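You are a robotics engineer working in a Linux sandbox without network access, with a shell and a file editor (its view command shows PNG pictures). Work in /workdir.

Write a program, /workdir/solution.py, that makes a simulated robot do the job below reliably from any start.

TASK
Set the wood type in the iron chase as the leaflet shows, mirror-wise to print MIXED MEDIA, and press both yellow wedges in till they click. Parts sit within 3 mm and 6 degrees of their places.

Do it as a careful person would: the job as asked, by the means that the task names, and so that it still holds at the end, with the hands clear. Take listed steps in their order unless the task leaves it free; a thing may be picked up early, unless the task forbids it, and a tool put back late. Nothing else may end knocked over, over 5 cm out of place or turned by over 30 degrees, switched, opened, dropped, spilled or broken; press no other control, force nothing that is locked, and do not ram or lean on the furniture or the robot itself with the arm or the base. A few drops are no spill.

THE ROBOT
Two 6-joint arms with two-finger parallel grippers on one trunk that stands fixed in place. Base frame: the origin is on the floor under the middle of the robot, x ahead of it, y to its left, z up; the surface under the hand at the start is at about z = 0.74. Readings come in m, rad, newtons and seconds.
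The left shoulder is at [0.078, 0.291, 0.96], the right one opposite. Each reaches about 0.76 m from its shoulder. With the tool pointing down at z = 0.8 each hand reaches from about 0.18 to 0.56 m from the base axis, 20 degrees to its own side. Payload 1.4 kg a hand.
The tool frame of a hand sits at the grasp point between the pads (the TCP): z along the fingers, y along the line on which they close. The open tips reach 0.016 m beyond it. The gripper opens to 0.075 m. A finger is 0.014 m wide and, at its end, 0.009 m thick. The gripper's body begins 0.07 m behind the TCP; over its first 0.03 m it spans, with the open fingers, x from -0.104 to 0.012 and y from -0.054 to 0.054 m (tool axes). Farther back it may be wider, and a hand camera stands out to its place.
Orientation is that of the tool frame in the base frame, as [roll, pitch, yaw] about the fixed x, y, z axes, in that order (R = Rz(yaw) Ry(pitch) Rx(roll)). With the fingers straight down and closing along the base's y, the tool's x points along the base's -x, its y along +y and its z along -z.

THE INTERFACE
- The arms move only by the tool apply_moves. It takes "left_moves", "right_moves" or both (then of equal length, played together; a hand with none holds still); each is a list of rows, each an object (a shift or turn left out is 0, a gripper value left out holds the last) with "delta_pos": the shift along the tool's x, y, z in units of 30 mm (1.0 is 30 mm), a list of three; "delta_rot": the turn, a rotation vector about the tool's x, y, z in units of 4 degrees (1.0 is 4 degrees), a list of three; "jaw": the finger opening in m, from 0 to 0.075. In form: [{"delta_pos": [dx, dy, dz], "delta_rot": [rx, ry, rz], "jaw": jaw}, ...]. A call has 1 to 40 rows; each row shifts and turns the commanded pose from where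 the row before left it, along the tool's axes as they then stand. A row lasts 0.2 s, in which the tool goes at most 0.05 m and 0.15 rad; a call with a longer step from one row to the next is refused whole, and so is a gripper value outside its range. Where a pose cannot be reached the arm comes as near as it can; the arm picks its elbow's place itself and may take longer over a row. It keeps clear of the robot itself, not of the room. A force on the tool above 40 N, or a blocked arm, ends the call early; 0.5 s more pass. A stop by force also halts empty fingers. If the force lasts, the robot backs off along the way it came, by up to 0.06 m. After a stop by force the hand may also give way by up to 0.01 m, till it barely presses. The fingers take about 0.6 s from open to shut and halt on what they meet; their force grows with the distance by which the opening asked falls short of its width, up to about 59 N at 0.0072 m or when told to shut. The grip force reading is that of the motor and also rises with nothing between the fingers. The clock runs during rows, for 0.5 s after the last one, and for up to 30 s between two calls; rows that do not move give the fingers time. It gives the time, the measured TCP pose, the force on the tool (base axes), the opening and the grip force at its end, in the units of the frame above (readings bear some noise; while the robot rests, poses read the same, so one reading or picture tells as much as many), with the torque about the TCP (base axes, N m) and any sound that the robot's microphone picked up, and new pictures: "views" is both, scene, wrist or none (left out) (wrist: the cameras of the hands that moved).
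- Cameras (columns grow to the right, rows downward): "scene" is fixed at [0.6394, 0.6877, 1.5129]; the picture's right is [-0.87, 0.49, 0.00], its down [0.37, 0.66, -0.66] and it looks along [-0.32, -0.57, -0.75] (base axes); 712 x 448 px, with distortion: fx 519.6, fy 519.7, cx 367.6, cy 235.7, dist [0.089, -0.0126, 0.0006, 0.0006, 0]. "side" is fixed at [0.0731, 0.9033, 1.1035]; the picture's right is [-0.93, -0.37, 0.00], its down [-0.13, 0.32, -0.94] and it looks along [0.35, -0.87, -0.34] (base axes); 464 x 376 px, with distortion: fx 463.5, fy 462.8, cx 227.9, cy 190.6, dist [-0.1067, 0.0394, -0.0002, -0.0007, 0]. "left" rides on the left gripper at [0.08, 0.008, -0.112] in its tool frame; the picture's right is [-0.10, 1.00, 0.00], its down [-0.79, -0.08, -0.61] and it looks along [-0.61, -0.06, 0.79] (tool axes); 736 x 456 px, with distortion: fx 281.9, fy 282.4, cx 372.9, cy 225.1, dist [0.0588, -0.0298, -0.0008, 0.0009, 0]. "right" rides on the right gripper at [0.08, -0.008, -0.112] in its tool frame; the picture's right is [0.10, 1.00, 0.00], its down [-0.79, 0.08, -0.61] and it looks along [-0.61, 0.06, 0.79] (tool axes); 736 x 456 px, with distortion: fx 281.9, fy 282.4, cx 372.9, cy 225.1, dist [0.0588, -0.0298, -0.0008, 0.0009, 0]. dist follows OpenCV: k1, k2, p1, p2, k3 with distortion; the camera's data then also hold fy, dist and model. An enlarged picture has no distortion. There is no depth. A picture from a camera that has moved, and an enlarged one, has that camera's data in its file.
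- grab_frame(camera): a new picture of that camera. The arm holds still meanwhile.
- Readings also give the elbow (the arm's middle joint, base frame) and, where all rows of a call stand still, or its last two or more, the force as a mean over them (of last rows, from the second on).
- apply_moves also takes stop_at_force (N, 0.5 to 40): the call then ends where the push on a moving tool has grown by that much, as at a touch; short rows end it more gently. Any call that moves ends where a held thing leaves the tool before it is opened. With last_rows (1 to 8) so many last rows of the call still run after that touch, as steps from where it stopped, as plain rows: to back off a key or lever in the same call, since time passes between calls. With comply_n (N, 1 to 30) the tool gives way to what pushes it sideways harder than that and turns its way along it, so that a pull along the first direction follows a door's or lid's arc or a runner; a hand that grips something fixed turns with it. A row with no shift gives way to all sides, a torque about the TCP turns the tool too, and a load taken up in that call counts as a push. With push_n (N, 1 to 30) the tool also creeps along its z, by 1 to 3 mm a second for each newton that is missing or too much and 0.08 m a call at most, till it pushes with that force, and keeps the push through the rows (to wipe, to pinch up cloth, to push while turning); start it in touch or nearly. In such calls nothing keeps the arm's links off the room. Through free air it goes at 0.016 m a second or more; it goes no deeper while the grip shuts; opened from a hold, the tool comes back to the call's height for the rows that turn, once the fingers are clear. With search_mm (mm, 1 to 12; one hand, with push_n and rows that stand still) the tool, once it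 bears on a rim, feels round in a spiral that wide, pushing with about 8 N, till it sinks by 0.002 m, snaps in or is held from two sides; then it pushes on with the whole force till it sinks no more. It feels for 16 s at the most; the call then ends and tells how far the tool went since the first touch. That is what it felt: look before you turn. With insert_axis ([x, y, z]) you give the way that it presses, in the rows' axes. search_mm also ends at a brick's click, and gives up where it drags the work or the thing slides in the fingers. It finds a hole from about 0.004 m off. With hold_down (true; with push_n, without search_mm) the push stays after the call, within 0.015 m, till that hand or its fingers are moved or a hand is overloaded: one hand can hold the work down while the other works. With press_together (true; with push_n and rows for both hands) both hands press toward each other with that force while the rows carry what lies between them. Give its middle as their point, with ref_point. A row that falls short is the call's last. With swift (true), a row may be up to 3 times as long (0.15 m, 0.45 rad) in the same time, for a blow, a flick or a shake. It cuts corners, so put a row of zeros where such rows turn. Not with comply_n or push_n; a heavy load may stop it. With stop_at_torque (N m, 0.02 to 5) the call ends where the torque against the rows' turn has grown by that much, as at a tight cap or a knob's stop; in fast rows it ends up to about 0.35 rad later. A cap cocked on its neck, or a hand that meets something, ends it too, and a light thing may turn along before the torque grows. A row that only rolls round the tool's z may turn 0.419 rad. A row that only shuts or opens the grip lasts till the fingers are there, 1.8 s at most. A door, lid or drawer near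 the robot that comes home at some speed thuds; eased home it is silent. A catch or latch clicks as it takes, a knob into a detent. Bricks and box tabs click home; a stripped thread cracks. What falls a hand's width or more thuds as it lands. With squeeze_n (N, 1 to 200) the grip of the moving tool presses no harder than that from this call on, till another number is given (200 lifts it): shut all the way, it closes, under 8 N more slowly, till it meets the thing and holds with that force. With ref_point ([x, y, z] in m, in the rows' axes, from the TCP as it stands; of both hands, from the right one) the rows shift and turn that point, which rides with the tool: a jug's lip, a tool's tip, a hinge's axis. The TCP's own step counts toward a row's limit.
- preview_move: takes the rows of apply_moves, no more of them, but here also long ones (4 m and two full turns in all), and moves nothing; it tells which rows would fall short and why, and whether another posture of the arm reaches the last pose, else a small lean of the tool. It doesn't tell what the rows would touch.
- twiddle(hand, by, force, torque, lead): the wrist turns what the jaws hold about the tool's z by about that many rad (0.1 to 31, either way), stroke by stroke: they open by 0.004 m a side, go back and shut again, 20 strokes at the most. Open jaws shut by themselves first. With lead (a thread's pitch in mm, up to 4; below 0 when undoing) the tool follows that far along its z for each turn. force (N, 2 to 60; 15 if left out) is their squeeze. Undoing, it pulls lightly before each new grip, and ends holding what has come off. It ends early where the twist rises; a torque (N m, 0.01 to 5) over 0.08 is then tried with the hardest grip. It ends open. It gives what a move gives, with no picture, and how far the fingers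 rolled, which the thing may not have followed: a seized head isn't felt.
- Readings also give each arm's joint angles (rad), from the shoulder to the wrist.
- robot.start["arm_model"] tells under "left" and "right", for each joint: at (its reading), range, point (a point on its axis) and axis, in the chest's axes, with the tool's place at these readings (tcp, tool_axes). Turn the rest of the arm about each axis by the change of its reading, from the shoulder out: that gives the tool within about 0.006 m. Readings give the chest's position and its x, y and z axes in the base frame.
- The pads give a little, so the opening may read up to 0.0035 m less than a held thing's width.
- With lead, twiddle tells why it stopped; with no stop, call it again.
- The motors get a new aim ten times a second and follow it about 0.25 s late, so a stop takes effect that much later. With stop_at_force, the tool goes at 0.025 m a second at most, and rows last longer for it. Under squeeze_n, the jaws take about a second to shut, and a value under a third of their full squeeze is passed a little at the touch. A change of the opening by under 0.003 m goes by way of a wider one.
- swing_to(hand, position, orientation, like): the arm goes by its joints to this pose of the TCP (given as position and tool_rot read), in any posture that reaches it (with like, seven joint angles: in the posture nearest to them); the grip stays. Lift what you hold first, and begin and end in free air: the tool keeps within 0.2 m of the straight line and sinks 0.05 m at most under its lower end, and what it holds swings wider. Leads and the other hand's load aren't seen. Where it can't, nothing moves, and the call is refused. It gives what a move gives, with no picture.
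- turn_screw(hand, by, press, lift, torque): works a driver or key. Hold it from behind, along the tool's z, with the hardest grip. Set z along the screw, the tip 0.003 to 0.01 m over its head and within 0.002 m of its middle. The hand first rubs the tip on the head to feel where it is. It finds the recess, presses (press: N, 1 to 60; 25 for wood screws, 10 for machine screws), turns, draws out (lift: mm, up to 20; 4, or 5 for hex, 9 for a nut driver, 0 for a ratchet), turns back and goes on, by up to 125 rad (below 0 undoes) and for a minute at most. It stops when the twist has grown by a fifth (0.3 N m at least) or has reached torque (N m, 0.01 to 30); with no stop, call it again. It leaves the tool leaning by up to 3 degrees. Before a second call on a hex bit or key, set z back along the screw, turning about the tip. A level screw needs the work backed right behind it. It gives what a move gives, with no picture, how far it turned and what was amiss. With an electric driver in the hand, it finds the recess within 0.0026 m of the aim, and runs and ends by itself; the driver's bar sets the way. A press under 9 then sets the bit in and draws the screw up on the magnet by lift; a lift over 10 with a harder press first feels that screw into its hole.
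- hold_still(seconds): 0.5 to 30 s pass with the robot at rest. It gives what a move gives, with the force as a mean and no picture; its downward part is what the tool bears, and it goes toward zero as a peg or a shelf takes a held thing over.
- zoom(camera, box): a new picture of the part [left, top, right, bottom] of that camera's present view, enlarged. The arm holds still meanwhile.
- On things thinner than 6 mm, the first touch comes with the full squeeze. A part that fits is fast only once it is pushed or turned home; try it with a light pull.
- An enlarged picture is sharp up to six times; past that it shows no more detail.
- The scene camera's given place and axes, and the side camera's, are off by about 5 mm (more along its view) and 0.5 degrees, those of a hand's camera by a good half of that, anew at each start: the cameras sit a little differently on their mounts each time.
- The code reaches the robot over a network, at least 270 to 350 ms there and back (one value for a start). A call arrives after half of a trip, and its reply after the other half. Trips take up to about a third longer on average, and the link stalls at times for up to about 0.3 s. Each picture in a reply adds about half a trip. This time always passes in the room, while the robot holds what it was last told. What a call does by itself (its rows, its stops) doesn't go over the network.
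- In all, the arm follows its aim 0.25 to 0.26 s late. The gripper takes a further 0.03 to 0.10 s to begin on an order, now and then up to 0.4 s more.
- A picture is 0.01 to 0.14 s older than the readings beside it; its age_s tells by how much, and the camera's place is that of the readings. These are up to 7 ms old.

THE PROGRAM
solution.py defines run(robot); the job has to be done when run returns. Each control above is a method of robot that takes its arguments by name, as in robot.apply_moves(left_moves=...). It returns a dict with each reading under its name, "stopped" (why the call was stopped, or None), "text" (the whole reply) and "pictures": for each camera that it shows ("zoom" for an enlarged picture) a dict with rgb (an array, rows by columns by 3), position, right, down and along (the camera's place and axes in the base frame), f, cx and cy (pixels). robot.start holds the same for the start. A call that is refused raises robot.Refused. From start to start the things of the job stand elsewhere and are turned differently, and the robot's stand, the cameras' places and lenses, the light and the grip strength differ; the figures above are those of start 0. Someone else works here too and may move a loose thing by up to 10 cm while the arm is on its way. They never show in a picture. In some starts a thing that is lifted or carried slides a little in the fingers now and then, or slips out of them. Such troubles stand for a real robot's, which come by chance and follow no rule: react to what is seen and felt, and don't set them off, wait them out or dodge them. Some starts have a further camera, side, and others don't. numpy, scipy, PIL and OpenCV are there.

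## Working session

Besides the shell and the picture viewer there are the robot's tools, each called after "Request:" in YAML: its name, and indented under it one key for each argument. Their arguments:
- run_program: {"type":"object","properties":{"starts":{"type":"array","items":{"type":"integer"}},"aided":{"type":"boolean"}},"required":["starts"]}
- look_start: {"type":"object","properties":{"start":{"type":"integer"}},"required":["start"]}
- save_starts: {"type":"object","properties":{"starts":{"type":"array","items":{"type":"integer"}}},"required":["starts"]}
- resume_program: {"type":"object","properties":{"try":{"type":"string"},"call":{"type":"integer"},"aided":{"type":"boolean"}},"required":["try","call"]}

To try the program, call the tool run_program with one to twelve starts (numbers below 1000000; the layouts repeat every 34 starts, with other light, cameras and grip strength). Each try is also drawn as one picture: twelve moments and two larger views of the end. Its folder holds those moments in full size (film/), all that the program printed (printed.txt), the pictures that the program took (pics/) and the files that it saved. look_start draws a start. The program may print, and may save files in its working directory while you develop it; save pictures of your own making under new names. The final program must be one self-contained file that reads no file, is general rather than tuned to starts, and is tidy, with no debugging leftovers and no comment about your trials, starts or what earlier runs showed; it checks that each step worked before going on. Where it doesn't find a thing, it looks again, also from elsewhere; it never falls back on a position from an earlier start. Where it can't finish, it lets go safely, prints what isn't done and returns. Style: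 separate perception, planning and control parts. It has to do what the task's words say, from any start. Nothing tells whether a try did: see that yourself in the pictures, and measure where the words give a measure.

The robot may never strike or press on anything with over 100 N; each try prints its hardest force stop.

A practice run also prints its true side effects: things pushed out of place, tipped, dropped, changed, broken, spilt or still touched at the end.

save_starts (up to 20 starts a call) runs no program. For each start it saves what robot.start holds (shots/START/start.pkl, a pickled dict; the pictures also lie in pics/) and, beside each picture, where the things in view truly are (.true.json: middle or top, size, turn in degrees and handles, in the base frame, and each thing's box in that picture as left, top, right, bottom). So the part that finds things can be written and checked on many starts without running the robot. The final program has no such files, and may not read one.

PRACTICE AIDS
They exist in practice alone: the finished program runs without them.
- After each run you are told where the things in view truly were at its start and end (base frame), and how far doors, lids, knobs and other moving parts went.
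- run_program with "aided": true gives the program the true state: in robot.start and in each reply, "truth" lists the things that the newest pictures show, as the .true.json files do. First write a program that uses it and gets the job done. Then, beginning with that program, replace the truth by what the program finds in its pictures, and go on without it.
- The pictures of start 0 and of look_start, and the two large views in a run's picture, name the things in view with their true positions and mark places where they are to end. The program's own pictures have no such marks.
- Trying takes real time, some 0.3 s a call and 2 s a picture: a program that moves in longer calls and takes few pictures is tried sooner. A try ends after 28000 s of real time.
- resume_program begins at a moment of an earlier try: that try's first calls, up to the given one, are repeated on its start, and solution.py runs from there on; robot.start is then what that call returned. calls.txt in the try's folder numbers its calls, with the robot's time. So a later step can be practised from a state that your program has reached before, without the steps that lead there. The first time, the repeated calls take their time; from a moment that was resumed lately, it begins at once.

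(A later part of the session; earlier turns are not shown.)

View /tmp/v11a.png

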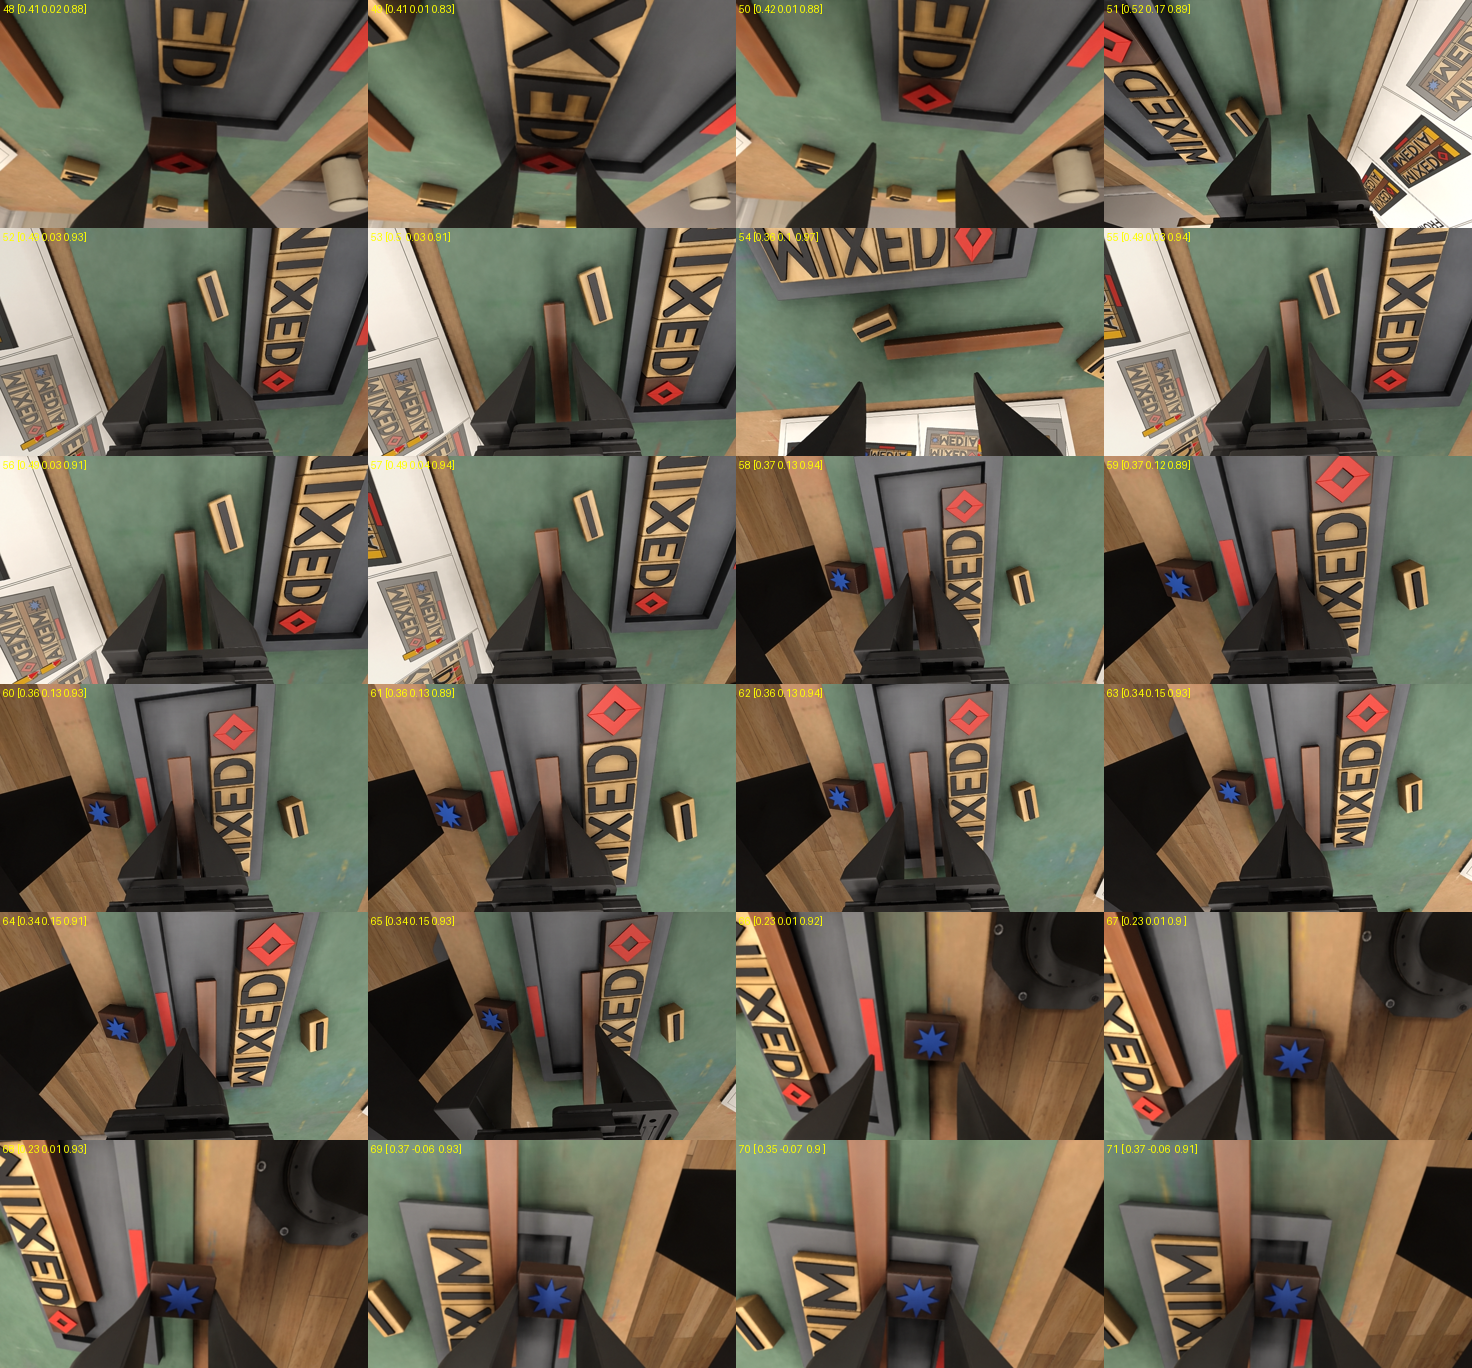

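```bash
cd /workdir; cat src/c_edges.py src/d_search.py
```

```text
# ======================================================================================
# Perception: fitting the edges of a known shape to a picture
# ======================================================================================

class Picture:
    """A picture with its lens, the camera's pose, and a mask of what the robot itself hides."""

    def __init__(self, data):
        self.rgb = cv2.GaussianBlur(np.asarray(data["rgb"], np.float32), (0, 0), 0.7)
        self.focal = np.array([data["f"], data.get("fy", data["f"])], float)
        self.centre = np.array([data["cx"], data["cy"]], float)
        self.dist = np.array(data.get("dist", np.zeros(5)), float)
        axes = np.array([data["right"], data["down"], data["along"]], float).T
        self.camera = pose(data["position"], Rotation.from_matrix(axes).as_matrix())
        self.hidden = np.zeros(self.rgb.shape[:2], np.uint8)
        self.slopes = {}

    def project(self, points):
        local = (points - self.camera[:3, 3]) @ self.camera[:3, :3]
        flat = local[..., :2] / np.maximum(local[..., 2:], 1e-3)
        if self.dist.any():
            k1, k2, p1, p2, k3 = self.dist
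            x, y = flat[..., 0], flat[..., 1]
            r2 = np.minimum(x * x + y * y, 2.6)
            radial = 1 + r2 * (k1 + r2 * (k2 + r2 * k3))
            flat = np.stack([x * radial + 2 * p1 * x * y + p2 * (r2 + 2 * x * x),
                             y * radial + 2 * p2 * x * y + p1 * (r2 + 2 * y * y)], -1)
        return flat * self.focal + self.centre

    def point_at(self, pixel, height):
        """Where the ray through a pixel meets a level plane."""
        lens = np.array([[self.focal[0], 0, self.centre[0]], [0, self.focal[1], self.centre[1]], [0, 0, 1]])
        flat = cv2.undistortPoints(np.array([[pixel]], float), lens, self.dist)[0, 0]
        ray = self.camera[:3, :3] @ np.r_[flat, 1]
        return self.camera[:3, 3] + ray * (height - self.camera[2, 3]) / min(ray[2], -1e-3)

    def detail(self, point):
        """Pixels to a millimetre at a point."""
        return self.focal[0] * MM / max((point - self.camera[:3, 3]) @ self.camera[:3, 2], 0.02)

    def hide(self, hulls, margin=2):
        for corners in hulls:
            ahead = corners[apply(inverse(self.camera), corners)[:, 2] > 0.02]
            if len(ahead):
                pixels = np.clip(self.project(ahead), -4000, 4000).round().astype(np.int32)
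                cv2.fillConvexPoly(self.hidden, cv2.convexHull(pixels), 1)
        self.hidden = cv2.dilate(self.hidden, np.ones((2 * margin + 1,) * 2, np.uint8))

    def shows(self, pixels, border=3):
        height, width = self.hidden.shape
        u, v = pixels[..., 0], pixels[..., 1]
        inside = (u >= border) & (u < width - 1 - border) & (v >= border) & (v < height - 1 - border)
        rows = np.clip(v + 0.5, 0, height - 1).astype(int)
        columns = np.clip(u + 0.5, 0, width - 1).astype(int)
        return inside & (self.hidden[rows, columns] == 0)

    def sample(self, pixels):
        pixels = pixels.astype(np.float32)
        return cv2.remap(self.rgb, pixels[..., 0], pixels[..., 1], cv2.INTER_LINEAR,
                         borderMode=cv2.BORDER_REPLICATE)

    def colour_falls(self, shrink):
        """How the colours fall to the right and downward in the shrunk picture, for their brightness."""
        if shrink not in self.slopes:
            small = cv2.GaussianBlur(self.rgb, (0, 0), 1.1 * shrink)[::shrink, ::shrink]
            falls = np.dstack([cv2.Sobel(small, -1, 1, 0, ksize=1), cv2.Sobel(small, -1, 0, 1, ksize=1)])
            weight = (1.0 - self.hidden[::shrink, ::shrink]) / (small.mean(-1) + 25)
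            self.slopes[shrink] = (-falls * weight[..., None]).astype(np.float32)
        return self.slopes[shrink]


@dataclass
class Edges:
    """The edge points of a shape that a camera can see, and their share of all that face it."""
    index: np.ndarray
    point: np.ndarray
    pixel: np.ndarray
    across: np.ndarray
    colour: np.ndarray
    trust: np.ndarray
    share: float


def behind_boxes(points, eye, boxes):
    """Which points are hidden from the eye by one of the (pose, low corner, high corner) boxes."""
    hidden = np.zeros(len(points), bool)
    for frame, low, high in boxes:
        into = inverse(frame)
        start, ray = apply(into, points), (eye - points) @ into[:3, :3].T + 1e-12
        near, far = (low - start) / ray, (high - start) / ray
        enter, leave = np.minimum(near, far).max(1), np.maximum(near, far).min(1)
        hidden |= (leave > np.maximum(enter, 0)) & (enter < 1)
    return hidden


def behind_letter(outline, ray, beyond):
    """Which edge points on top of a block have no wood in sight beside them, on the eye's side or beyond."""
    run = ray[:, :2] / np.maximum(ray[:, 2:], 0.1) * np.where(beyond, -RELIEF, RELIEF)[:, None]
    spots = outline.point[:, :2] / MM + 0.6 * outline.second[:, :2] + np.multiply.outer((0.6, 1.2), run)
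    columns, rows = np.clip(spots / STENCIL_CELL + STENCIL_SIZE / 2, 0, STENCIL_SIZE - 1).astype(int).T
    return outline.stencil[rows, columns].any(1) & (outline.first[:, 2] > 0.9) & (ray[:, 2] > 0)


def visible_edges(picture, outline, frame, blockers=()):
    """The edges of an outline at the given pose that neither the hand nor one of the boxes hides."""
    eye = picture.camera[:3, 3]
    ray = unit(apply(inverse(frame), eye) - outline.point)
    first, second = (ray * outline.first).sum(1), (ray * outline.second).sum(1)
    raised = outline.relief > 0
    crease = (first > 0) & (second > 0) & ~raised
    seen = np.where(crease, np.minimum(first, second) > 0.12, np.maximum(first, second) > 0)
    seen = np.where(raised, first > 0.15, seen)
    if outline.stencil is not None:
        seen &= ~behind_letter(outline, ray, raised & (second <= 0))
    sharpness = (outline.first * outline.second).sum(1, keepdims=True)
    leaving = np.where(first[:, None] > 0, outline.second - sharpness * outline.first,
                       outline.first - sharpness * outline.second)
    side = unit(np.cross(outline.tangent, ray))
    side *= np.sign((side * leaving).sum(1, keepdims=True))
    between = outline.first + outline.second
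    point = outline.point + outline.radius[:, None] * (np.where(crease[:, None], unit(between), side) - between)
    point = point - (outline.relief * (second > 0))[:, None] * outline.first
    placed = apply(frame, point)
    pixel = picture.project(placed)
    trust = np.where(crease, outline.crease_trust, outline.trust)
    whole = trust[seen].sum()
    seen &= picture.shows(pixel)
    cargo = [(frame @ place, low, high) for place, low, high in outline.cargo]
    seen[seen] = ~behind_boxes(placed[seen], eye, [*blockers, *cargo])
    point, pixel, placed = point[seen], pixel[seen], placed[seen]
    along = unit(picture.project(placed + 0.2 * MM * outline.tangent[seen] @ frame[:3, :3].T) - pixel)
    across = along[:, ::-1] * (1, -1)
    outside = picture.project(placed + 0.2 * MM * side[seen] @ frame[:3, :3].T) - pixel
    across *= np.sign((across * outside).sum(1, keepdims=True))
    colour = np.where(crease[:, None], outline.crease_colour, outline.colour)[seen]
    return Edges(np.flatnonzero(seen), point, pixel, across, colour, trust[seen], trust[seen].sum() / max(whole, 1))


def edge_strength(fall, level, colour):
    """How well a fall of colour across an edge suits the expected one; no colour means any change."""
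    expected = (fall * colour).sum(-1)
    anything = 0.6 * np.sqrt((fall * fall).mean(-1))
    return np.where(np.abs(colour).sum(-1) > 0, expected, anything) / (level + 25)


def find_edges(picture, edges, reach):
    """Looks across each edge point for the real edge: its offset in pixels and its strength, 0 to 1."""
    half = int(np.ceil(2 * reach)) + 2
    steps = np.arange(-half, half + 1.0)
    line = edges.pixel[:, None] + steps[:, None] * edges.across[:, None]
    along = edges.across[:, None, ::-1] * (1, -1)
    profile = (picture.sample(line - along) + picture.sample(line) + picture.sample(line + along)) / 3
    level = (profile[:, :-2] + profile[:, 2:]).mean(-1) / 2
    fall = profile[:, :-2] - profile[:, 2:]
    steps = steps[1:-1]
    raw = edge_strength(fall, 75.0, edges.colour[:, None])
    strength = np.maximum(raw, 0) * 100 / (level + 25)
    strength = strength / (strength + 0.12)
    peak = (raw[:, 1:-1] >= raw[:, :-2]) & (raw[:, 1:-1] > raw[:, 2:]) & picture.shows(line[:, 2:-2], 0)
    merit = peak * strength[:, 1:-1] ** 2 * np.exp(-0.5 * (steps[1:-1] / reach) ** 2)
    best, rows = merit.argmax(1) + 1, np.arange(len(merit))
    before, here, after = raw[rows, best - 1], raw[rows, best], raw[rows, best + 1]
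    fraction = np.clip(0.5 * (after - before) / np.maximum(2 * here - before - after, 1e-9), -0.5, 0.5)
    return steps[best] + fraction, strength[rows, best] * (merit.max(1) > 0)


def edge_slopes(picture, edges, frame):
    """Pixels by which each edge point moves across itself for each part of a twist of the shape."""
    placed = apply(frame, edges.point)
    gradient = np.stack([((picture.project(placed + 1e-5 * axis) - edges.pixel) * edges.across).sum(1) / 1e-5
                         for axis in (X, Y, Z)], 1) @ frame[:3, :3]
    return np.c_[gradient, np.cross(edges.point, gradient)]


def stiffness(shifts, angles):
    """Information matrix of a pose that is known within these millimetres and degrees."""
    spread = np.r_[np.broadcast_to(shifts, 3) * MM, np.broadcast_to(angles, 3) * DEG]
    return np.diag(spread ** -2.0)


@dataclass
class Fit:
    """A fitted pose, how well the visible edges agree with it (0 to 1), and what share of them is visible."""
    frame: np.ndarray
    score: float = 0.0
    share: float = 0.0
    covariance: np.ndarray = field(default_factory=lambda: np.eye(6))

    def is_fair(self):
        """Whether it is good enough for a thing that was expected about there."""
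        return self.score > 0.62 and self.share > 0.3


def fit_outline(picture, outline, start, prior, belief, blockers=(), reaches=(5, 4, 3, 3, 2, 2, 1.5, 1.2, 1.2)):
    """Moves an outline from start onto its edges; belief says how firmly it is tied to the prior pose."""
    frame, information = start, belief
    for reach in reaches:
        edges = visible_edges(picture, outline, frame, blockers)
        if len(edges.point) < 12:
            return Fit(start)
        offset, strength = find_edges(picture, edges, reach)
        slopes = edge_slopes(picture, edges, frame)
        base = edges.trust * strength ** 2 / (0.8 * reach) ** 2
        away, twist = to_twist(inverse(prior) @ frame), np.zeros(6)
        for width in (1.5 * reach, reach, 0.6 * reach, 0.5 * reach):
            weight = base / (1 + ((offset - slopes @ twist) / width) ** 2) ** 2
            information = slopes.T @ (weight[:, None] * slopes) + belief
            twist = np.linalg.solve(information, slopes.T @ (weight * offset) - belief @ away)
        frame = frame @ from_twist(twist)
    agreement = np.minimum(strength / 0.6, 1) * np.exp(-0.5 * ((offset - slopes @ twist) / 0.8) ** 2)
    return Fit(frame, float(np.average(agreement, weights=edges.trust)), edges.share, np.linalg.inv(information))


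# ======================================================================================
# Perception: searching a picture
# ======================================================================================

CELL = 2.5 * MM
MAP_CORNER, MAP_SHAPE = np.array([0.10, -0.72]), (304, 576)
MAP_POINTS = MAP_CORNER + CELL * np.moveaxis(np.indices(MAP_SHAPE), 0, -1)
CLOSE_FIT, WIDE_FIT = (3, 2, 2, 1.5, 1.2, 1.2), (7, 5, 4, 3, 3, 2, 2, 1.5, 1.2, 1.2)


def overhead(picture, height):
    """The colours of a level plane on the map's grid, and the cells that the picture shows."""
    points = np.dstack([MAP_POINTS, np.full(MAP_SHAPE, height)])
    pixels = picture.project(points)
    steep = unit(picture.camera[:3, 3] - points)[..., 2] > 0.35
    return picture.sample(pixels), picture.shows(pixels) & steep


def peaks(response, spacing, least):
    """Cells where the response is highest within the spacing, the strongest first."""
    size = int(spacing / CELL) * 2 + 1
    cells = np.argwhere((response >= cv2.dilate(response, np.ones((size, size)))) & (response > least))
    return sorted(map(tuple, cells), key=lambda cell: -response[cell])


def lumps(picture, region, known):
    """Points of the region where the colours are as busy as on a small part, the busiest first;
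    what the known boxes cover does not count."""
    colours, seen = overhead(picture, MAT_TOP + 20 * MM)
    if not (seen & region).any():
        return []
    red, green, blue = np.moveaxis(colours, -1, 0)
    busy = np.max([np.abs(channel - cv2.GaussianBlur(channel, (0, 0), 4 * MM / CELL))
                   for channel in (red, 1.5 * blue - 0.75 * red, 1.5 * (green - blue))], 0)
    cells = np.c_[MAP_POINTS[seen], np.full(seen.sum(), MAT_TOP + 20 * MM)]
    eye = picture.camera[:3, 3]
    busy[seen] *= ~behind_boxes(cells + 0.05 * unit(cells - eye), eye, known)
    total, weight = (cv2.GaussianBlur((image * seen).astype(np.float32), (0, 0), 12 * MM / CELL) for image in (busy, 1))
    response = total / (weight + 0.05) / (np.median(colours[seen]) + 20) * (seen & region)
    return [np.r_[MAP_POINTS[cell], MAT_TOP + 20 * MM] for cell in peaks(response.astype(np.float32), 16 * MM, 0.11)]


def strips(picture, region, length, width, height):
    """Poses of the three most marked reddish strips of this size in the region."""
    colours, seen = overhead(picture, MAT_TOP + height)
    redness = ((colours[..., 0] - colours[..., 1]) / (colours.sum(-1) + 30) * seen).astype(np.float32)
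    side, across = max(MAP_SHAPE), round((width + 8 * MM) / CELL)
    best, best_angle = np.zeros(MAP_SHAPE, np.float32), np.zeros(MAP_SHAPE)
    for angle in range(0, 180, 5):
        spin = cv2.getRotationMatrix2D((MAP_SHAPE[1] / 2, MAP_SHAPE[0] / 2), angle, 1)
        spin[1, 2] += (side - MAP_SHAPE[0]) / 2
        turned = cv2.blur(cv2.warpAffine(redness, spin, (side, side)), (3, int(width / CELL) - 1))
        ridge = turned - np.maximum(np.roll(turned, across, 0), np.roll(turned, -across, 0))
        ridge = cv2.blur(np.sqrt(np.maximum(ridge - 0.02, 0)), (int(length / CELL), 1))
        ridge = cv2.warpAffine(ridge, spin, MAP_SHAPE[::-1], flags=cv2.WARP_INVERSE_MAP | cv2.INTER_LINEAR)
        best_angle[ridge > best] = 90 - angle
        best = np.maximum(best, ridge)
    return [shift(*MAP_POINTS[cell], MAT_TOP) @ turn(Z, best_angle[cell] * DEG)
            for cell in peaks((best * region).astype(np.float32), 0.04, 0.15)[:3]]


def slide(picture, outline, frame, radius, blockers=(), heights=(0.0,), points=60):
    """The shift of an outline, level within the radius, that suits the picture best, and how well."""
    edges = visible_edges(picture, outline, frame, blockers)
    if edges.share < 0.2:
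        return 0.0, frame
    shrink = max(1, round(1.2 * picture.detail(frame[:3, 3])))
    falls, some = picture.colour_falls(shrink), slice(None, None, max(1, len(edges.trust) // points))
    steps = np.linspace(-radius, radius, 2 * int(radius / (1.4 * MM)) + 1)
    shifts = np.stack(np.meshgrid(steps, steps, heights), -1).reshape(-1, 3)
    placed, pixel = apply(frame, edges.point[some]), edges.pixel[some, None]
    slopes = (picture.project(placed[:, None] + MM * np.eye(3)) - pixel) / MM
    columns, rows = np.moveaxis(((pixel + shifts @ slopes) / shrink + 0.5).astype(int), -1, 0)
    cells = np.clip(rows, 0, falls.shape[0] - 1) * falls.shape[1] + np.clip(columns, 0, falls.shape[1] - 1)
    plain = ~edges.colour[some].any(1)
    colour = np.where(plain[:, None], 0.2, edges.colour[some])
    weights = (edges.across[some, :, None] * colour[:, None]).reshape(-1, 6, 1).astype(np.float32)
    strength = (falls.reshape(-1, 6).take(cells, 0) @ weights)[..., 0]
    strength[plain] = np.abs(strength[plain])
    total = edges.trust[some] @ (strength / (np.abs(strength) + 0.12)) / edges.trust[some].sum()
    return float(total.max()), pose(shifts[total.argmax()]) @ frame


def is_yellow(colours):
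    """Which colours are a wedge's yellow; it pales in bright light."""
    _, green, blue = colours.T
    return green - blue > np.minimum(0.34, 0.42 - 0.00085 * green) * (green + blue + 20)


def is_yellow_at(picture, point):
    around = point + np.c_[np.reshape(np.indices((7, 7)).T - 3, (-1, 2)) * 3 * MM, np.full(49, -5 * MM)]
    return is_yellow(picture.sample(picture.project(around)[None])[0]).mean() > 0.15


def is_green(red, green, blue):
    return (green > 1.1 * red + 3) & (green > blue)


def top_colours(picture, kind, frame, extent=0.3):
    """Colours at the visible points of the inner part of that face of a part which points up."""
    points = np.array(list(itertools.product(np.linspace(-extent, extent, 5), repeat=3)))
    up = np.abs(frame[2, :3]).argmax()
    points[:, up] = 0.5 * np.sign(frame[2, up])
    pixels = picture.project(apply(frame, (points + (0, 0, 0.5)) * kind.size))
    return picture.sample(pixels[None])[0][picture.shows(pixels)]


def has_its_colours(picture, kind, frame):
    """Since other things could lend the edges, a wedge must be yellow on top, a fallen block plain
    and not yellow, and an upright letter must show none of the mat's green."""
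    if kind is WEDGE or frame[2, 2] < 0.3:
        colours = top_colours(picture, kind, frame)
        return (len(colours) >= 20 and (is_yellow(colours).mean() > 0.5) == (kind is WEDGE)
                and (kind is WEDGE or colours[:, 0].std() < 0.2 * colours[:, 0].mean()))
    colours = top_colours(picture, kind, frame, 0.38)
    return kind.outline.stencil is None or (is_green(*colours.T) & (colours[:, 1] > 55)).sum() <= 0.12 * len(colours)


def fit_kind(picture, kind, frame, belief, blockers=(), reaches=WIDE_FIT):
    fit = fit_outline(picture, kind.outline, frame, frame, belief, blockers, reaches)
    fit.score *= has_its_colours(picture, kind, fit.frame)
    return fit


def best_fit(picture, guesses, radius, belief, blockers=(), keep=3):
    """The best of several (kind, pose) guesses: all are slid into place, the most promising are fitted."""
    slid = sorted(((*slide(picture, kind.outline, frame, radius, blockers), kind) for kind, frame in guesses),
                  key=lambda entry: -entry[0])
    fits = [(kind, fit_kind(picture, kind, frame, belief, blockers)) for _, frame, kind in slid[:keep]]
    return max(fits, key=lambda entry: entry[1].score, default=(None, Fit(np.eye(4))))


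def refit(picture, kind, frame, radius, belief, blockers=(), swing=0.0):
    """Finds a thing again near where it was, turned by up to the swing."""
    turns = np.arange(-(swing // (5 * DEG)), swing // (5 * DEG) + 1) * 5 * DEG
    guesses = [(kind, pose(frame[:3, 3], rotation(Z * angle) @ frame[:3, :3])) for angle in turns]
    return best_fit(picture, guesses, radius, belief, blockers, keep=2)[1]


def refit_long(picture, outline, frame, radius, belief, blockers=()):
    """Finds a long thing again: first by its long edges, then lengthwise by the few edges across it."""
    def merit(moved):
        edges = visible_edges(picture, outline, moved, blockers)
        if len(edges.index) == 0:
            return 0.0
        reach = max(1.0, 0.5 * picture.detail(moved[:3, 3]))
        offset, strength = find_edges(picture, edges, reach)
        crosswise = np.abs(outline.tangent[edges.index, 0]) < 0.5
        return (edges.trust * (strength * np.exp(-0.5 * (offset / reach) ** 2) - 0.15))[crosswise].sum()

    _, slid = slide(picture, outline, frame, radius, blockers, np.linspace(-0.6, 0.6, 7) * radius, 150)
    fit = max((fit_outline(picture, outline, start, frame, belief, blockers, WIDE_FIT) for start in (frame, slid)),
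              key=lambda fit: fit.score)
    level = fit.frame @ shift(-(inverse(frame) @ fit.frame)[0, 3])
    along = max(np.arange(-1.5 * radius, 1.5 * radius, MM), key=lambda x: merit(level @ shift(x)) - abs(x) / 0.03)
    return max(fit_outline(picture, outline, level @ shift(along), frame, belief, blockers, CLOSE_FIT), fit,
               key=lambda fit: fit.score)


def try_leaning(picture, kind, fit, blockers=()):
    """Fits a part once more from several leans, since it may rest on an edge."""
    top, fits = shift(z=kind.size[2]), [fit]
    for axis in (X, -X, Y, -Y):
        start = pose(apply(fit.frame, top[:3, 3]), rotation(axis * 12 * DEG) @ fit.frame[:3, :3]) @ inverse(top)
        fits.append(fit_kind(picture, kind, start, stiffness(6, 8), blockers))
    return max(fits, key=lambda other: other.score + 0.04 * (other is fit))


def guesses_at(picture, point, kind, rests, floors):
    """Poses of a kind, resting in these ways at these heights, in which its top appears where the point does."""
    for rest, floor in itertools.product(rests, floors):
        top = picture.point_at(picture.project(point), floor + np.abs(rest[2, :3]) @ kind.size)
        for angle in np.arange(0, (kind.period if abs(rest[2, 2]) > 0.9 else 2 * np.pi) - 0.01, 15 * DEG):
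            yield kind, shift(*top[:2], floor) @ turn(Z, angle) @ rest


def identify(picture, point, kinds, floors, blockers=()):
    """Which of the kinds is near the point, and how: a wedge in any way, a block only upright."""
    yellow = is_yellow_at(picture, point)
    guesses = [guess for kind in kinds if (kind is WEDGE) == yellow
               for guess in guesses_at(picture, point, kind, kind.rests()[:4 if yellow else 1], floors)]
    kind, fit = best_fit(picture, guesses, 14 * MM, stiffness(6, 6), blockers, keep=3 + len(floors) + 2 * yellow)
    return kind, try_leaning(picture, kind, fit, blockers) if 0.45 < fit.score < 0.8 else fit


def shows_figure(picture, kind, frame):
    """Whether a block's figure faces the camera; a wedge needs none to be told apart."""
    return kind is WEDGE or unit(picture.camera[:3, 3] - apply(frame, kind.size * Z)) @ frame[:3, 2] > 0.2


def evidence(picture, kind, fit):
    """A fit's score, which counts for less if it rests on a block's body alone."""
    return fit.score - 0.1 * (not shows_figure(picture, kind, fit.frame))


def identify_fallen(picture, point, kind, floors, blockers=()):
    """How a block of this kind lies near the point if it has fallen over: first its box, then its figure's side."""
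    guesses = list(guesses_at(picture, point, kind, kind.rests()[1:4], floors))
    box = best_fit(picture, guesses, 16 * MM, stiffness(5, 5), blockers, keep=8)[1]
    halves = [about(kind.size * (0, 0, 0.5), turn(axis, np.pi)) for axis in (X, Y, Z)]
    fits = [fit_kind(picture, kind, box.frame @ half, stiffness(4, 4), blockers) for half in halves if box.score > 0.5]
    return max([box] + fits, key=lambda fit: evidence(picture, kind, fit))


def identify_leaning(picture, point, kinds, floor, blockers=()):
    """Which of the kinds leans steeply near the point, and how."""
    guesses = [guess for kind in kinds if (kind is WEDGE) == is_yellow_at(picture, point)
               for guess in guesses_at(picture, point, kind, kind.leans(), [floor])]
    return best_fit(picture, guesses, 16 * MM, stiffness(6, 8), blockers, keep=12)


def squared_up(hold, kind):
    """A part's pose in the tool's frame once the pads have centred it and turned it square to them."""
    middle, across = kind.size * (0, 0, 0.5), hold[:3, np.abs(hold[1, :3]).argmax()]
    skew = np.cross(across * np.sign(across[1]), Y)
    squaring = rotation(unit(skew) * np.arcsin(np.linalg.norm(skew)))
    return pose(apply(hold, middle) * (1, 0, 1), squaring @ hold[:3, :3]) @ pose(-middle)


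def fit_held(picture, kind, tool, hold, blockers=()):
    """Fits a part between the pads, where it can only have slid along them or rolled between them."""
    across = np.abs(hold[1, :3]) > 0.7
    belief = stiffness(np.where(across, 1, 4), np.where(across, 1.5 if kind is BAR else 5, 1.5))
    best = unmoved = fit_kind(picture, kind, tool @ hold, belief, blockers)
    for roll, drop in itertools.product((0, -8, 8), (0, 5)):
        if best.score < 0.75:
            start = tool @ about(FINGERTIP - 4 * MM * Z, turn(Y, roll * DEG)) @ shift(z=drop * MM) @ hold
            fit = refit(picture, kind, start, 6 * MM, belief, blockers)
            if fit.score > best.score and mismatch(fit.frame, tool @ hold) < 16 * MM:
                best = fit
    return best if best.score > max(unmoved.score + 0.1, 0.7) else unmoved


def find_chase(picture, region):
    marks = strips(picture, region, 0.06, 0.011, 0.017)
    guesses = [(CHASE, mark @ turn(Z, angle * DEG) @ inverse(RED_MARK))
               for mark in marks for angle in (-4, 0, 4, 176, 180, 184)]
    return best_fit(picture, guesses, 14 * MM, stiffness(20, 4))[1]


def find_bar(picture, region, blockers=()):
    """Finds the bar; it is taken to lie on its narrow side only if that fits clearly better."""
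    frames = [strip @ shift(along) @ turn(Z, angle * DEG) for strip in strips(picture, region, 0.186, 0.018, 0.010)
              for along in (-0.025, 0, 0.025) for angle in (-2, 0, 2)]
    flat, on_edge = (best_fit(picture, [(BAR, frame @ rest) for frame in frames], 14 * MM, stiffness(6, (5, 3, 5)),
                              blockers)[1] for rest in BAR.rests()[::2])
    return on_edge if on_edge.score > flat.score + 0.08 else flat


def find_mount(data, side, gap):
    """Where the camera sits on the hand, from the fingers' edges in its picture."""
    picture = Picture(data)
    picture.camera = nominal_mount(side)
    fit = fit_outline(picture, finger_outline(gap), np.eye(4), np.eye(4), stiffness(2.7, 0.3), reaches=WIDE_FIT)
    return Fit(inverse(fit.frame) @ picture.camera, fit.score)
```

```bash
cd /workdir; cat src/e_world.py
```

```text
# ======================================================================================
# Perception: the table and what lies on it
# ======================================================================================

EVERYWHERE = np.ones(MAP_SHAPE, bool)
LEAFLET_HALF, LEAFLET_SLOPE = 0.213, 58 * DEG
SURE, IN_VIEW = 0.72, 0.35


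def mean_of_views(views, measure):
    """For each cell of the map, the mean vote (-1 to 1) on its colour in the views that show it."""
    votes = sum(np.clip(measure(*np.moveaxis(colours + 1, -1, 0)), -1, 1) * seen for colours, seen in views)
    return (votes / np.maximum(sum(seen.astype(int) for _, seen in views), 1)).astype(np.float32)


def greenness(red, green, _):
    return 20 * (green - red) / (green + red + 20)


def whiteness(red, green, blue):
    return np.maximum(np.min([(blue / red - 0.7) / 0.2, (1.16 - green / red) / 0.1, (red - 70) / 70], 0), -0.2)


def mat_pattern(x, y):
    return (np.abs(x) < MAT_HALF[0]) & (np.abs(y) < MAT_HALF[1])


def leaflet_pattern(x, y):
    """Plus one on the lowest strip of the leaflet, and minus one before that strip and beside it."""
    strip, along = (x > 0) & (x < 0.025), np.abs(y) < LEAFLET_HALF
    return np.sign(x) * along * (np.abs(x) < 0.025) - strip * ~along * (np.abs(y) < LEAFLET_HALF + 0.08)


def best_match(votes, pattern, headings, allowed):
    """The level pose, at an allowed cell, in which a pattern over its x and y agrees best with the votes."""
    around, options = CELL * (np.indices((241, 361)).T - (120, 180)), []
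    for way in (turn(Z, angle) for angle in headings):
        kernel = pattern(*(around @ way[:2, :2]).T).astype(np.float32)
        agreement = cv2.filter2D(votes, -1, kernel, borderType=cv2.BORDER_CONSTANT)[allowed]
        options.append((agreement.max(), shift(*MAP_POINTS[allowed][agreement.argmax()], MAT_TOP) @ way))
    return max(options, key=lambda option: option[0])[1]


def map_in(frame):
    """The x and the y of the map's cells in a level frame."""
    return np.moveaxis((MAP_POINTS - frame[:2, 3]) @ frame[:2, :2], -1, 0)


class Table:
    """The mat, with its x axis toward the leaflet, the leaning leaflet, and where parts may lie."""

    def __init__(self, pictures):
        views = [overhead(picture, MAT_TOP) for picture in pictures]
        self.mat = best_match(mean_of_views(views, greenness), mat_pattern, np.arange(-15, 15, 0.5) * DEG, EVERYWHERE)
        ahead, aside = map_in(self.mat)
        foot = best_match(mean_of_views(views, whiteness), leaflet_pattern, [heading(self.mat)],
                          (np.abs(ahead - MAT_HALF[0] - 0.02) < 0.06) & (np.abs(aside) < MAT_HALF[1] / 2))
        self.leaflet = foot @ turn(Y, -LEAFLET_SLOPE)
        beyond, across = map_in(foot)
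        behind = (beyond > 5 * MM) & (np.abs(across) < LEAFLET_HALF + 0.01 + beyond)
        self.region = (np.abs(ahead) < MAT_HALF[0] + 0.11) & (np.abs(aside) < MAT_HALF[1] + 0.11) & ~behind

    def stand(self, slack=0.0):
        """The leaflet's stand as a box, with a margin at its sides that slack (0 to 1) uses up."""
        half = LEAFLET_HALF + 20 * MM * np.clip(1 - slack, 0, 1)
        return self.leaflet, np.array([-0.02, -half, -0.3]), np.array([0.34, half, 3 * MM])

    def inset(self, points):
        """How far points lie inside the mat's edge."""
        return (MAT_HALF - np.abs(apply(inverse(self.mat), points)[..., :2])).min(-1)


@dataclass(eq=False)
class Part:
    """A part, where it was last seen and how well, and the place that it has taken."""
    kind: Kind
    frame: np.ndarray
    quality: float = 0.0
    place: Place = None

    def middle(self):
        return apply(self.frame, self.kind.size * (0, 0, 0.5))

    def box(self, margin=0.0):
        return self.kind.box(self.frame, margin)

    def stance(self):
        """The frame under the part that is turned as the part is, but for quarter turns that bring z up."""
        up = np.abs(self.frame[2, :3]).argmax()
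        z_axis = np.eye(3)[up] * np.sign(self.frame[2, up])
        y_axis = X if up == 1 else Y
        way = pose(matrix=np.c_[np.cross(y_axis, z_axis), y_axis, z_axis])
        size = np.abs(way[:3, :3]).T @ self.kind.size
        return shift(z=self.kind.size[2] / 2) @ way @ shift(z=-size[2] / 2), size

    def has_fallen(self):
        return self.stance()[0][2, 2] < 0.5

    def overlaps(self, others):
        return any(box_distance(other.box(), self.middle()) <= 0 for other in others)

    def crowds(self, others):
        corners = apply(self.frame, self.kind.points())
        return any(box_distance(other.box(), corners).min() < 20 * MM for other in others)


def view_quality(picture, point):
    """Pixels to a millimetre on a level face at the point, in the direction where they are fewest."""
    return picture.detail(point) * max(unit(picture.camera[:3, 3] - point)[2], 0)


class World:
    """All that is known about the things on the table, and for each kind the grips that have failed on it."""

    def __init__(self, table, chase):
        self.table, self.chase, self.parts, self.failed_grips = table, chase, [], defaultdict(list)

    # ---- what is where ----

    def missing(self):
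        return NEEDED - Counter(part.kind for part in self.parts)

    def holder(self, place):
        return next((part for part in self.parts if part.place is place), None)

    def loose(self, kind=None):
        return [part for part in self.parts if part.place is None and kind in (None, part.kind)]

    def forget(self, part):
        self.parts = [other for other in self.parts if other is not part]

    def drop_doubles(self):
        """Loose parts that take up the same room as another are one with it; the best seen is kept."""
        for part in sorted(self.loose(), key=lambda part: part.quality):
            if part.overlaps(other for other in self.parts if other is not part):
                self.forget(part)

    def beside_chase(self, point):
        """How far a point is from the chase, seen from above; negative over it."""
        return (np.abs(apply(inverse(self.chase), point)[:2]) - CHASE.size[:2] / 2).max()

    def hugs_chase(self, bar):
        """Whether the bar lies on the mat with no room for a finger between it and the chase, at either end."""
        return all(5 * MM < self.beside_chase(apply(bar.frame, end * X)) < 26 * MM for end in (-0.07, 0.07))

    def inside(self):
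        return [part for part in self.parts if self.beside_chase(part.middle()) < 0]

    def floors(self, point):
        """The heights at which a part near the point may rest."""
        if self.beside_chase(point) > 10 * MM:
            return [MAT_TOP - MM]
        return self.chase[2, 3] + np.array([BED_FLOOR, CHASE.size[2], 28 * MM])

    def offset(self, part, place):
        return inverse(self.chase @ place.frame) @ part.frame

    def bedded(self, part):
        """The pose of a set part, put level on the chase's floor."""
        off = levelled(self.offset(part, part.place))
        return self.chase @ part.place.frame @ raised(off, -off[2, 3])

    def is_seated(self, part, place, highest=6 * MM):
        """Whether a part is down in the chase, so near the place that its neighbours will push it home."""
        off = self.offset(part, place)
        underside = apply(off, np.c_[rectangle(*part.kind.size[:2]), np.zeros(4)])
        return (part.kind is place.kind and underside[:, 2].max() < highest + (part.kind is WEDGE) * 2 * MM
                and -9 * MM < off[0, 3] < 5 * MM and abs(off[1, 3]) < (30 if part.kind is BAR else 6) * MM
                and off[2, 2] > 0.9 and abs(wrap(heading(off), part.kind.period)) < 9 * DEG)

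    def row_part(self, place, way):
        """The parts that are set before (-1) or after (1) a place in its row, the nearest first."""
        others = PLACES[PLACES.index(place)::way][1:]
        return [self.holder(other) for other in others if other.row == place.row and self.holder(other)]

    def lag(self, place):
        """By how much the row before a place falls short of being closed up."""
        return max([0.0] + [-self.offset(part, part.place)[0, 3] for part in self.row_part(place, -1)[:1]])

    def bar_gap(self, bar):
        """The widest gap between the bar and where it lies when it bears on a closed-up far row."""
        return -apply(self.offset(bar, bar.place), [(-0.09, 0, 0), (0.09, 0, 0)])[:, 1].min()

    def blockers(self, but=None):
        """Boxes that may hide a part's edges from a camera; those of the bar are lost where type touches it."""
        walls = [(frame, low + 0.7 * MM, high - 0.7 * MM) for frame, low, high in chase_boxes(self.chase)[1:]]
        margin = 1.5 * MM if but and but.kind is BAR else -0.7 * MM
        return walls + [part.box(margin) for part in self.parts if part is not but]

    def obstacles(self, but=None):
        """Boxes that the hand has to keep clear of; set type counts as deeper, so that no finger rubs along it."""
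        return chase_boxes(self.chase) + [
            part.box(np.array([0, 3 * MM, 0]) if part.place and part.kind is not BAR else 0.0)
            for part in self.parts if part is not but]

    # ---- learning from pictures ----

    def fit_chase(self, picture, held=None, radius=12 * MM):
        into, inside = inverse(self.chase), [part for part in self.inside() if part is not held]
        outline = CHASE.outline.carrying([part.kind.box(into @ part.frame, 0.5 * MM) for part in inside])
        blockers = [part.box(0.5 * MM) for part in self.parts if part not in inside]
        fit = refit_long(picture, outline, self.chase, radius, stiffness(5, 1.2), blockers)
        if fit.score < SURE:
            guess = find_chase(picture, self.table.region).frame
            fit = max(fit, refit_long(picture, outline, guess, radius, stiffness(5, 1.2), blockers),
                      key=lambda fit: fit.score)
        return fit

    def track_chase(self, picture, held=None):
        """Corrects the chase's pose, and with it that of the parts inside; False if it is not seen."""
        fit = self.fit_chase(picture, held)
        change = to_twist(inverse(self.chase) @ fit.frame)
        near = np.linalg.norm(change[:3]) < 10 * MM and np.linalg.norm(change[3:]) < 3 * DEG
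        if fit.score < (0.6 if near else SURE) or fit.share < (0.1 if near else 0.3):
            return False
        for part in self.inside():
            if part is not held:
                part.frame = fit.frame @ inverse(self.chase) @ part.frame
        self.chase = fit.frame
        return True

    def measure(self, picture, part):
        """Fits a part afresh near its known pose; a set part is taken to have moved only on good evidence.

        A loose part is also sought higher and lower, since an arm that reaches far misjudges its own height.
        """
        blockers, unmoved = self.blockers(part), Fit(part.frame)
        if part.kind is BAR:
            return self.measure_bar(picture, part, blockers)
        if part.place:
            start = self.bedded(part) if part.quality else part.frame
            unmoved = refit(picture, part.kind, start, 6 * MM, stiffness(3, 3), blockers)
            if unmoved.score > SURE:
                return unmoved
        fits = (refit(picture, part.kind, raised(part.frame, height), 16 * MM, stiffness(6, 4), blockers, swing=6 * DEG)
                for height in (0, 14 * MM, -14 * MM))
        fit = next(fits)
        if 0.4 < fit.score < 0.8:
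            fit = try_leaning(picture, part.kind, fit, blockers)
        if not part.place and not fit.is_fair():
            fit = next((other for other in fits if other.score > SURE), fit)
        return fit if fit.score > unmoved.score + 0.08 else unmoved

    def measure_bar(self, picture, bar, blockers):
        """Fits the bar; its distance is hard to tell from its end, so on the mat it is tied to the mat's height."""
        start, belief = bar.frame, stiffness((12, 6, 4), (2, 2, 4))
        if lean(start) < 6 * DEG:
            start, height = levelled(start), start[2, 3] - MAT_TOP
            if height < 5 * MM and min(self.table.inset(bar.middle()), self.beside_chase(bar.middle())) > 0:
                start, belief = raised(start, -height), stiffness((12, 6, 1.5), (1.5, 1.5, 4))
        if bar.place:
            return refit_long(picture, BAR.outline, start, 5 * MM, stiffness((6, 4, 2), (0.7, 1.5, 3)), blockers)
        return refit_long(picture, BAR.outline, start, 14 * MM, belief, blockers)

    def share_in_view(self, picture, part):
        return visible_edges(picture, part.kind.outline, part.frame, self.blockers(part)).share

    def review(self, picture, parts):
        """Measures those of the parts that are in view and lists the ones seen.

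        A loose part that is missed is forgotten at once.  A set one that is missed, or seems out of
        its place, is at first only doubted, by a quality of nil.
        """
        seen = []
        for part in list(parts):
            quality, share = view_quality(picture, part.middle()), self.share_in_view(picture, part)
            if quality < min(0.8 * part.quality, 0.9) or share < IN_VIEW:
                continue
            fit, trusted = self.measure(picture, part), part.place and part.quality
            strayed = trusted and not self.is_seated(Part(part.kind, fit.frame), part.place)
            if fit.is_fair() and not strayed:
                if quality > 0.7 * part.quality or distance(fit.frame, part.frame) > 8 * MM:
                    part.frame, part.quality = fit.frame, quality
                seen.append(part)
            elif quality > 0.7 and share > 0.6:
                if not trusted:
                    self.forget(part)
                part.quality = 0.0
        return seen

    def review_around(self, picture, part):
        """Measures a part's loose neighbours even if they were once seen better, so that their distances are right."""
        neighbours = [other for other in self.loose() if other is not part and distance(other.frame, part.frame) < 0.12]
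        for other in neighbours:
            other.quality = min(other.quality, 0.7)
        self.review(picture, neighbours)

    def review_type(self, picture):
        """Settles, by a picture in which the chase has been tracked, which parts are in their places."""
        for part in self.review(picture, self.inside()[::-1]):
            part.place = next((place for place in PLACES
                               if self.is_seated(part, place) and self.holder(place) in (None, part)), None)
        for place in PLACES:
            if place.kind in self.missing() and not self.holder(place):
                part = Part(place.kind, self.chase @ place.frame, place=place)
                fit = self.measure(picture, part)
                if self.is_seated(Part(place.kind, fit.frame), place) and self.admit(picture, place.kind, fit, IN_VIEW):
                    self.parts[-1].place = place

    def observe(self, picture):
        """Takes in all that a picture from close by shows."""
        if visible_edges(picture, CHASE.outline, self.chase).share > 0.2 and self.track_chase(picture):
            self.review_type(picture)
        inside = self.inside()
        self.review(picture, [part for part in self.parts if part not in inside])
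        self.scan(picture)

    def recognise(self, picture, part):
        """Tries all kinds and turns on a loose part; False if it has turned out to be of another kind."""
        if part.kind is BAR or part.place:
            return True
        known, blockers, point = self.measure(picture, part), self.blockers(part), part.middle() + 10 * MM * Z
        options = [identify(picture, point, SMALL_KINDS, self.floors(point), blockers)]
        if part.has_fallen() and part.kind is not WEDGE:
            options.append((part.kind, identify_fallen(picture, point, part.kind, self.floors(point), blockers)))
        kind, fit = max(options, key=lambda option: evidence(picture, *option))
        gain = evidence(picture, kind, fit) - evidence(picture, part.kind, known)
        if gain > (0.02 if shows_figure(picture, kind, fit.frame) else 0.15) and fit.score > SURE and fit.share > 0.5:
            if kind is not part.kind:
                self.forget(part)
                self.admit(picture, kind, fit)
                return False
            part.frame = nearest_alike(kind, fit.frame, part.frame)
        return True

    def novelties(self, picture, least_quality):
        """Points at which the picture shows something unknown, as long as small parts are missing."""
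        tried, known = [], None
        while known != len(self.parts):
            known = len(self.parts)
            for point in lumps(picture, self.table.region, [part.box(3 * MM) for part in self.loose()]):
                if (set(self.missing()) - {BAR} and view_quality(picture, point) > least_quality
                        and all(box_distance(part.box(), point - 10 * MM * Z) > 4 * MM for part in self.loose())
                        and all(np.linalg.norm(point - other) > 8 * MM for other in tried)):
                    tried.append(point)
                    yield point

    def scan(self, picture):
        """Looks for the missing parts wherever the picture shows something that is not yet known."""
        if BAR in self.missing():
            self.admit(picture, BAR, find_bar(picture, self.table.region, self.blockers()))
        for point in self.novelties(picture, 0.45):
            wanted = [kind for kind in self.missing() if kind is not BAR]
            self.admit(picture, *identify(picture, point, wanted, self.floors(point), self.blockers()))

    def scan_toppled(self, picture):
        """Looks in the empty places for missing blocks that have toppled there; the bare bed may half pass for one."""
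        for place in PLACES:
            kind, frame = place.kind, self.chase @ place.frame
            top = apply(frame, kind.size * Z)
            if (kind in self.missing() and kind not in (BAR, WEDGE) and not self.holder(place)
                    and view_quality(picture, top) > 1.0 and self.share_in_view(picture, Part(kind, frame)) > IN_VIEW):
                fit = identify_fallen(picture, top, kind, self.floors(top)[:1], self.blockers())
                if fit.score > SURE + 0.08:
                    self.admit(picture, kind, fit)

    def scan_fallen(self, picture):
        """Looks everywhere for missing parts that have fallen over, or that lean on something near."""
        for point in self.novelties(picture, 1.0):
            kinds, floors, blockers = list(self.missing() - Counter([BAR])), self.floors(point), self.blockers()
            fits = [(kind, identify_fallen(picture, point, kind, floors, blockers))
                    for kind in kinds if kind is not WEDGE]
            if min(box_distance(box, point) for box in blockers) < 30 * MM:
                fits.append(identify_leaning(picture, point, kinds, floors[0], blockers))
            for kind, fit in sorted(fits, key=lambda entry: -entry[1].score):
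                if self.admit(picture, kind, fit):
                    break

    def admit(self, picture, kind, fit, least_share=0.55):
        """Adds a well-fitted part if there is room for it, and says whether it did.

        A leaning one must fit better than others, above all an I, for which any dark stripe may pass.
        """
        leaning = (12 if kind is LETTER_I else 22) < lean(fit.frame) / DEG < 72
        if fit.score < SURE + 0.08 * leaning or fit.share < least_share:
            return False
        part = Part(kind, fit.frame, view_quality(picture, fit.frame[:3, 3]))
        if part.overlaps(self.parts) or any(box_distance(box, part.middle()) <= 0 for box in chase_boxes(self.chase)):
            return False
        self.parts.append(part)
        return True
```

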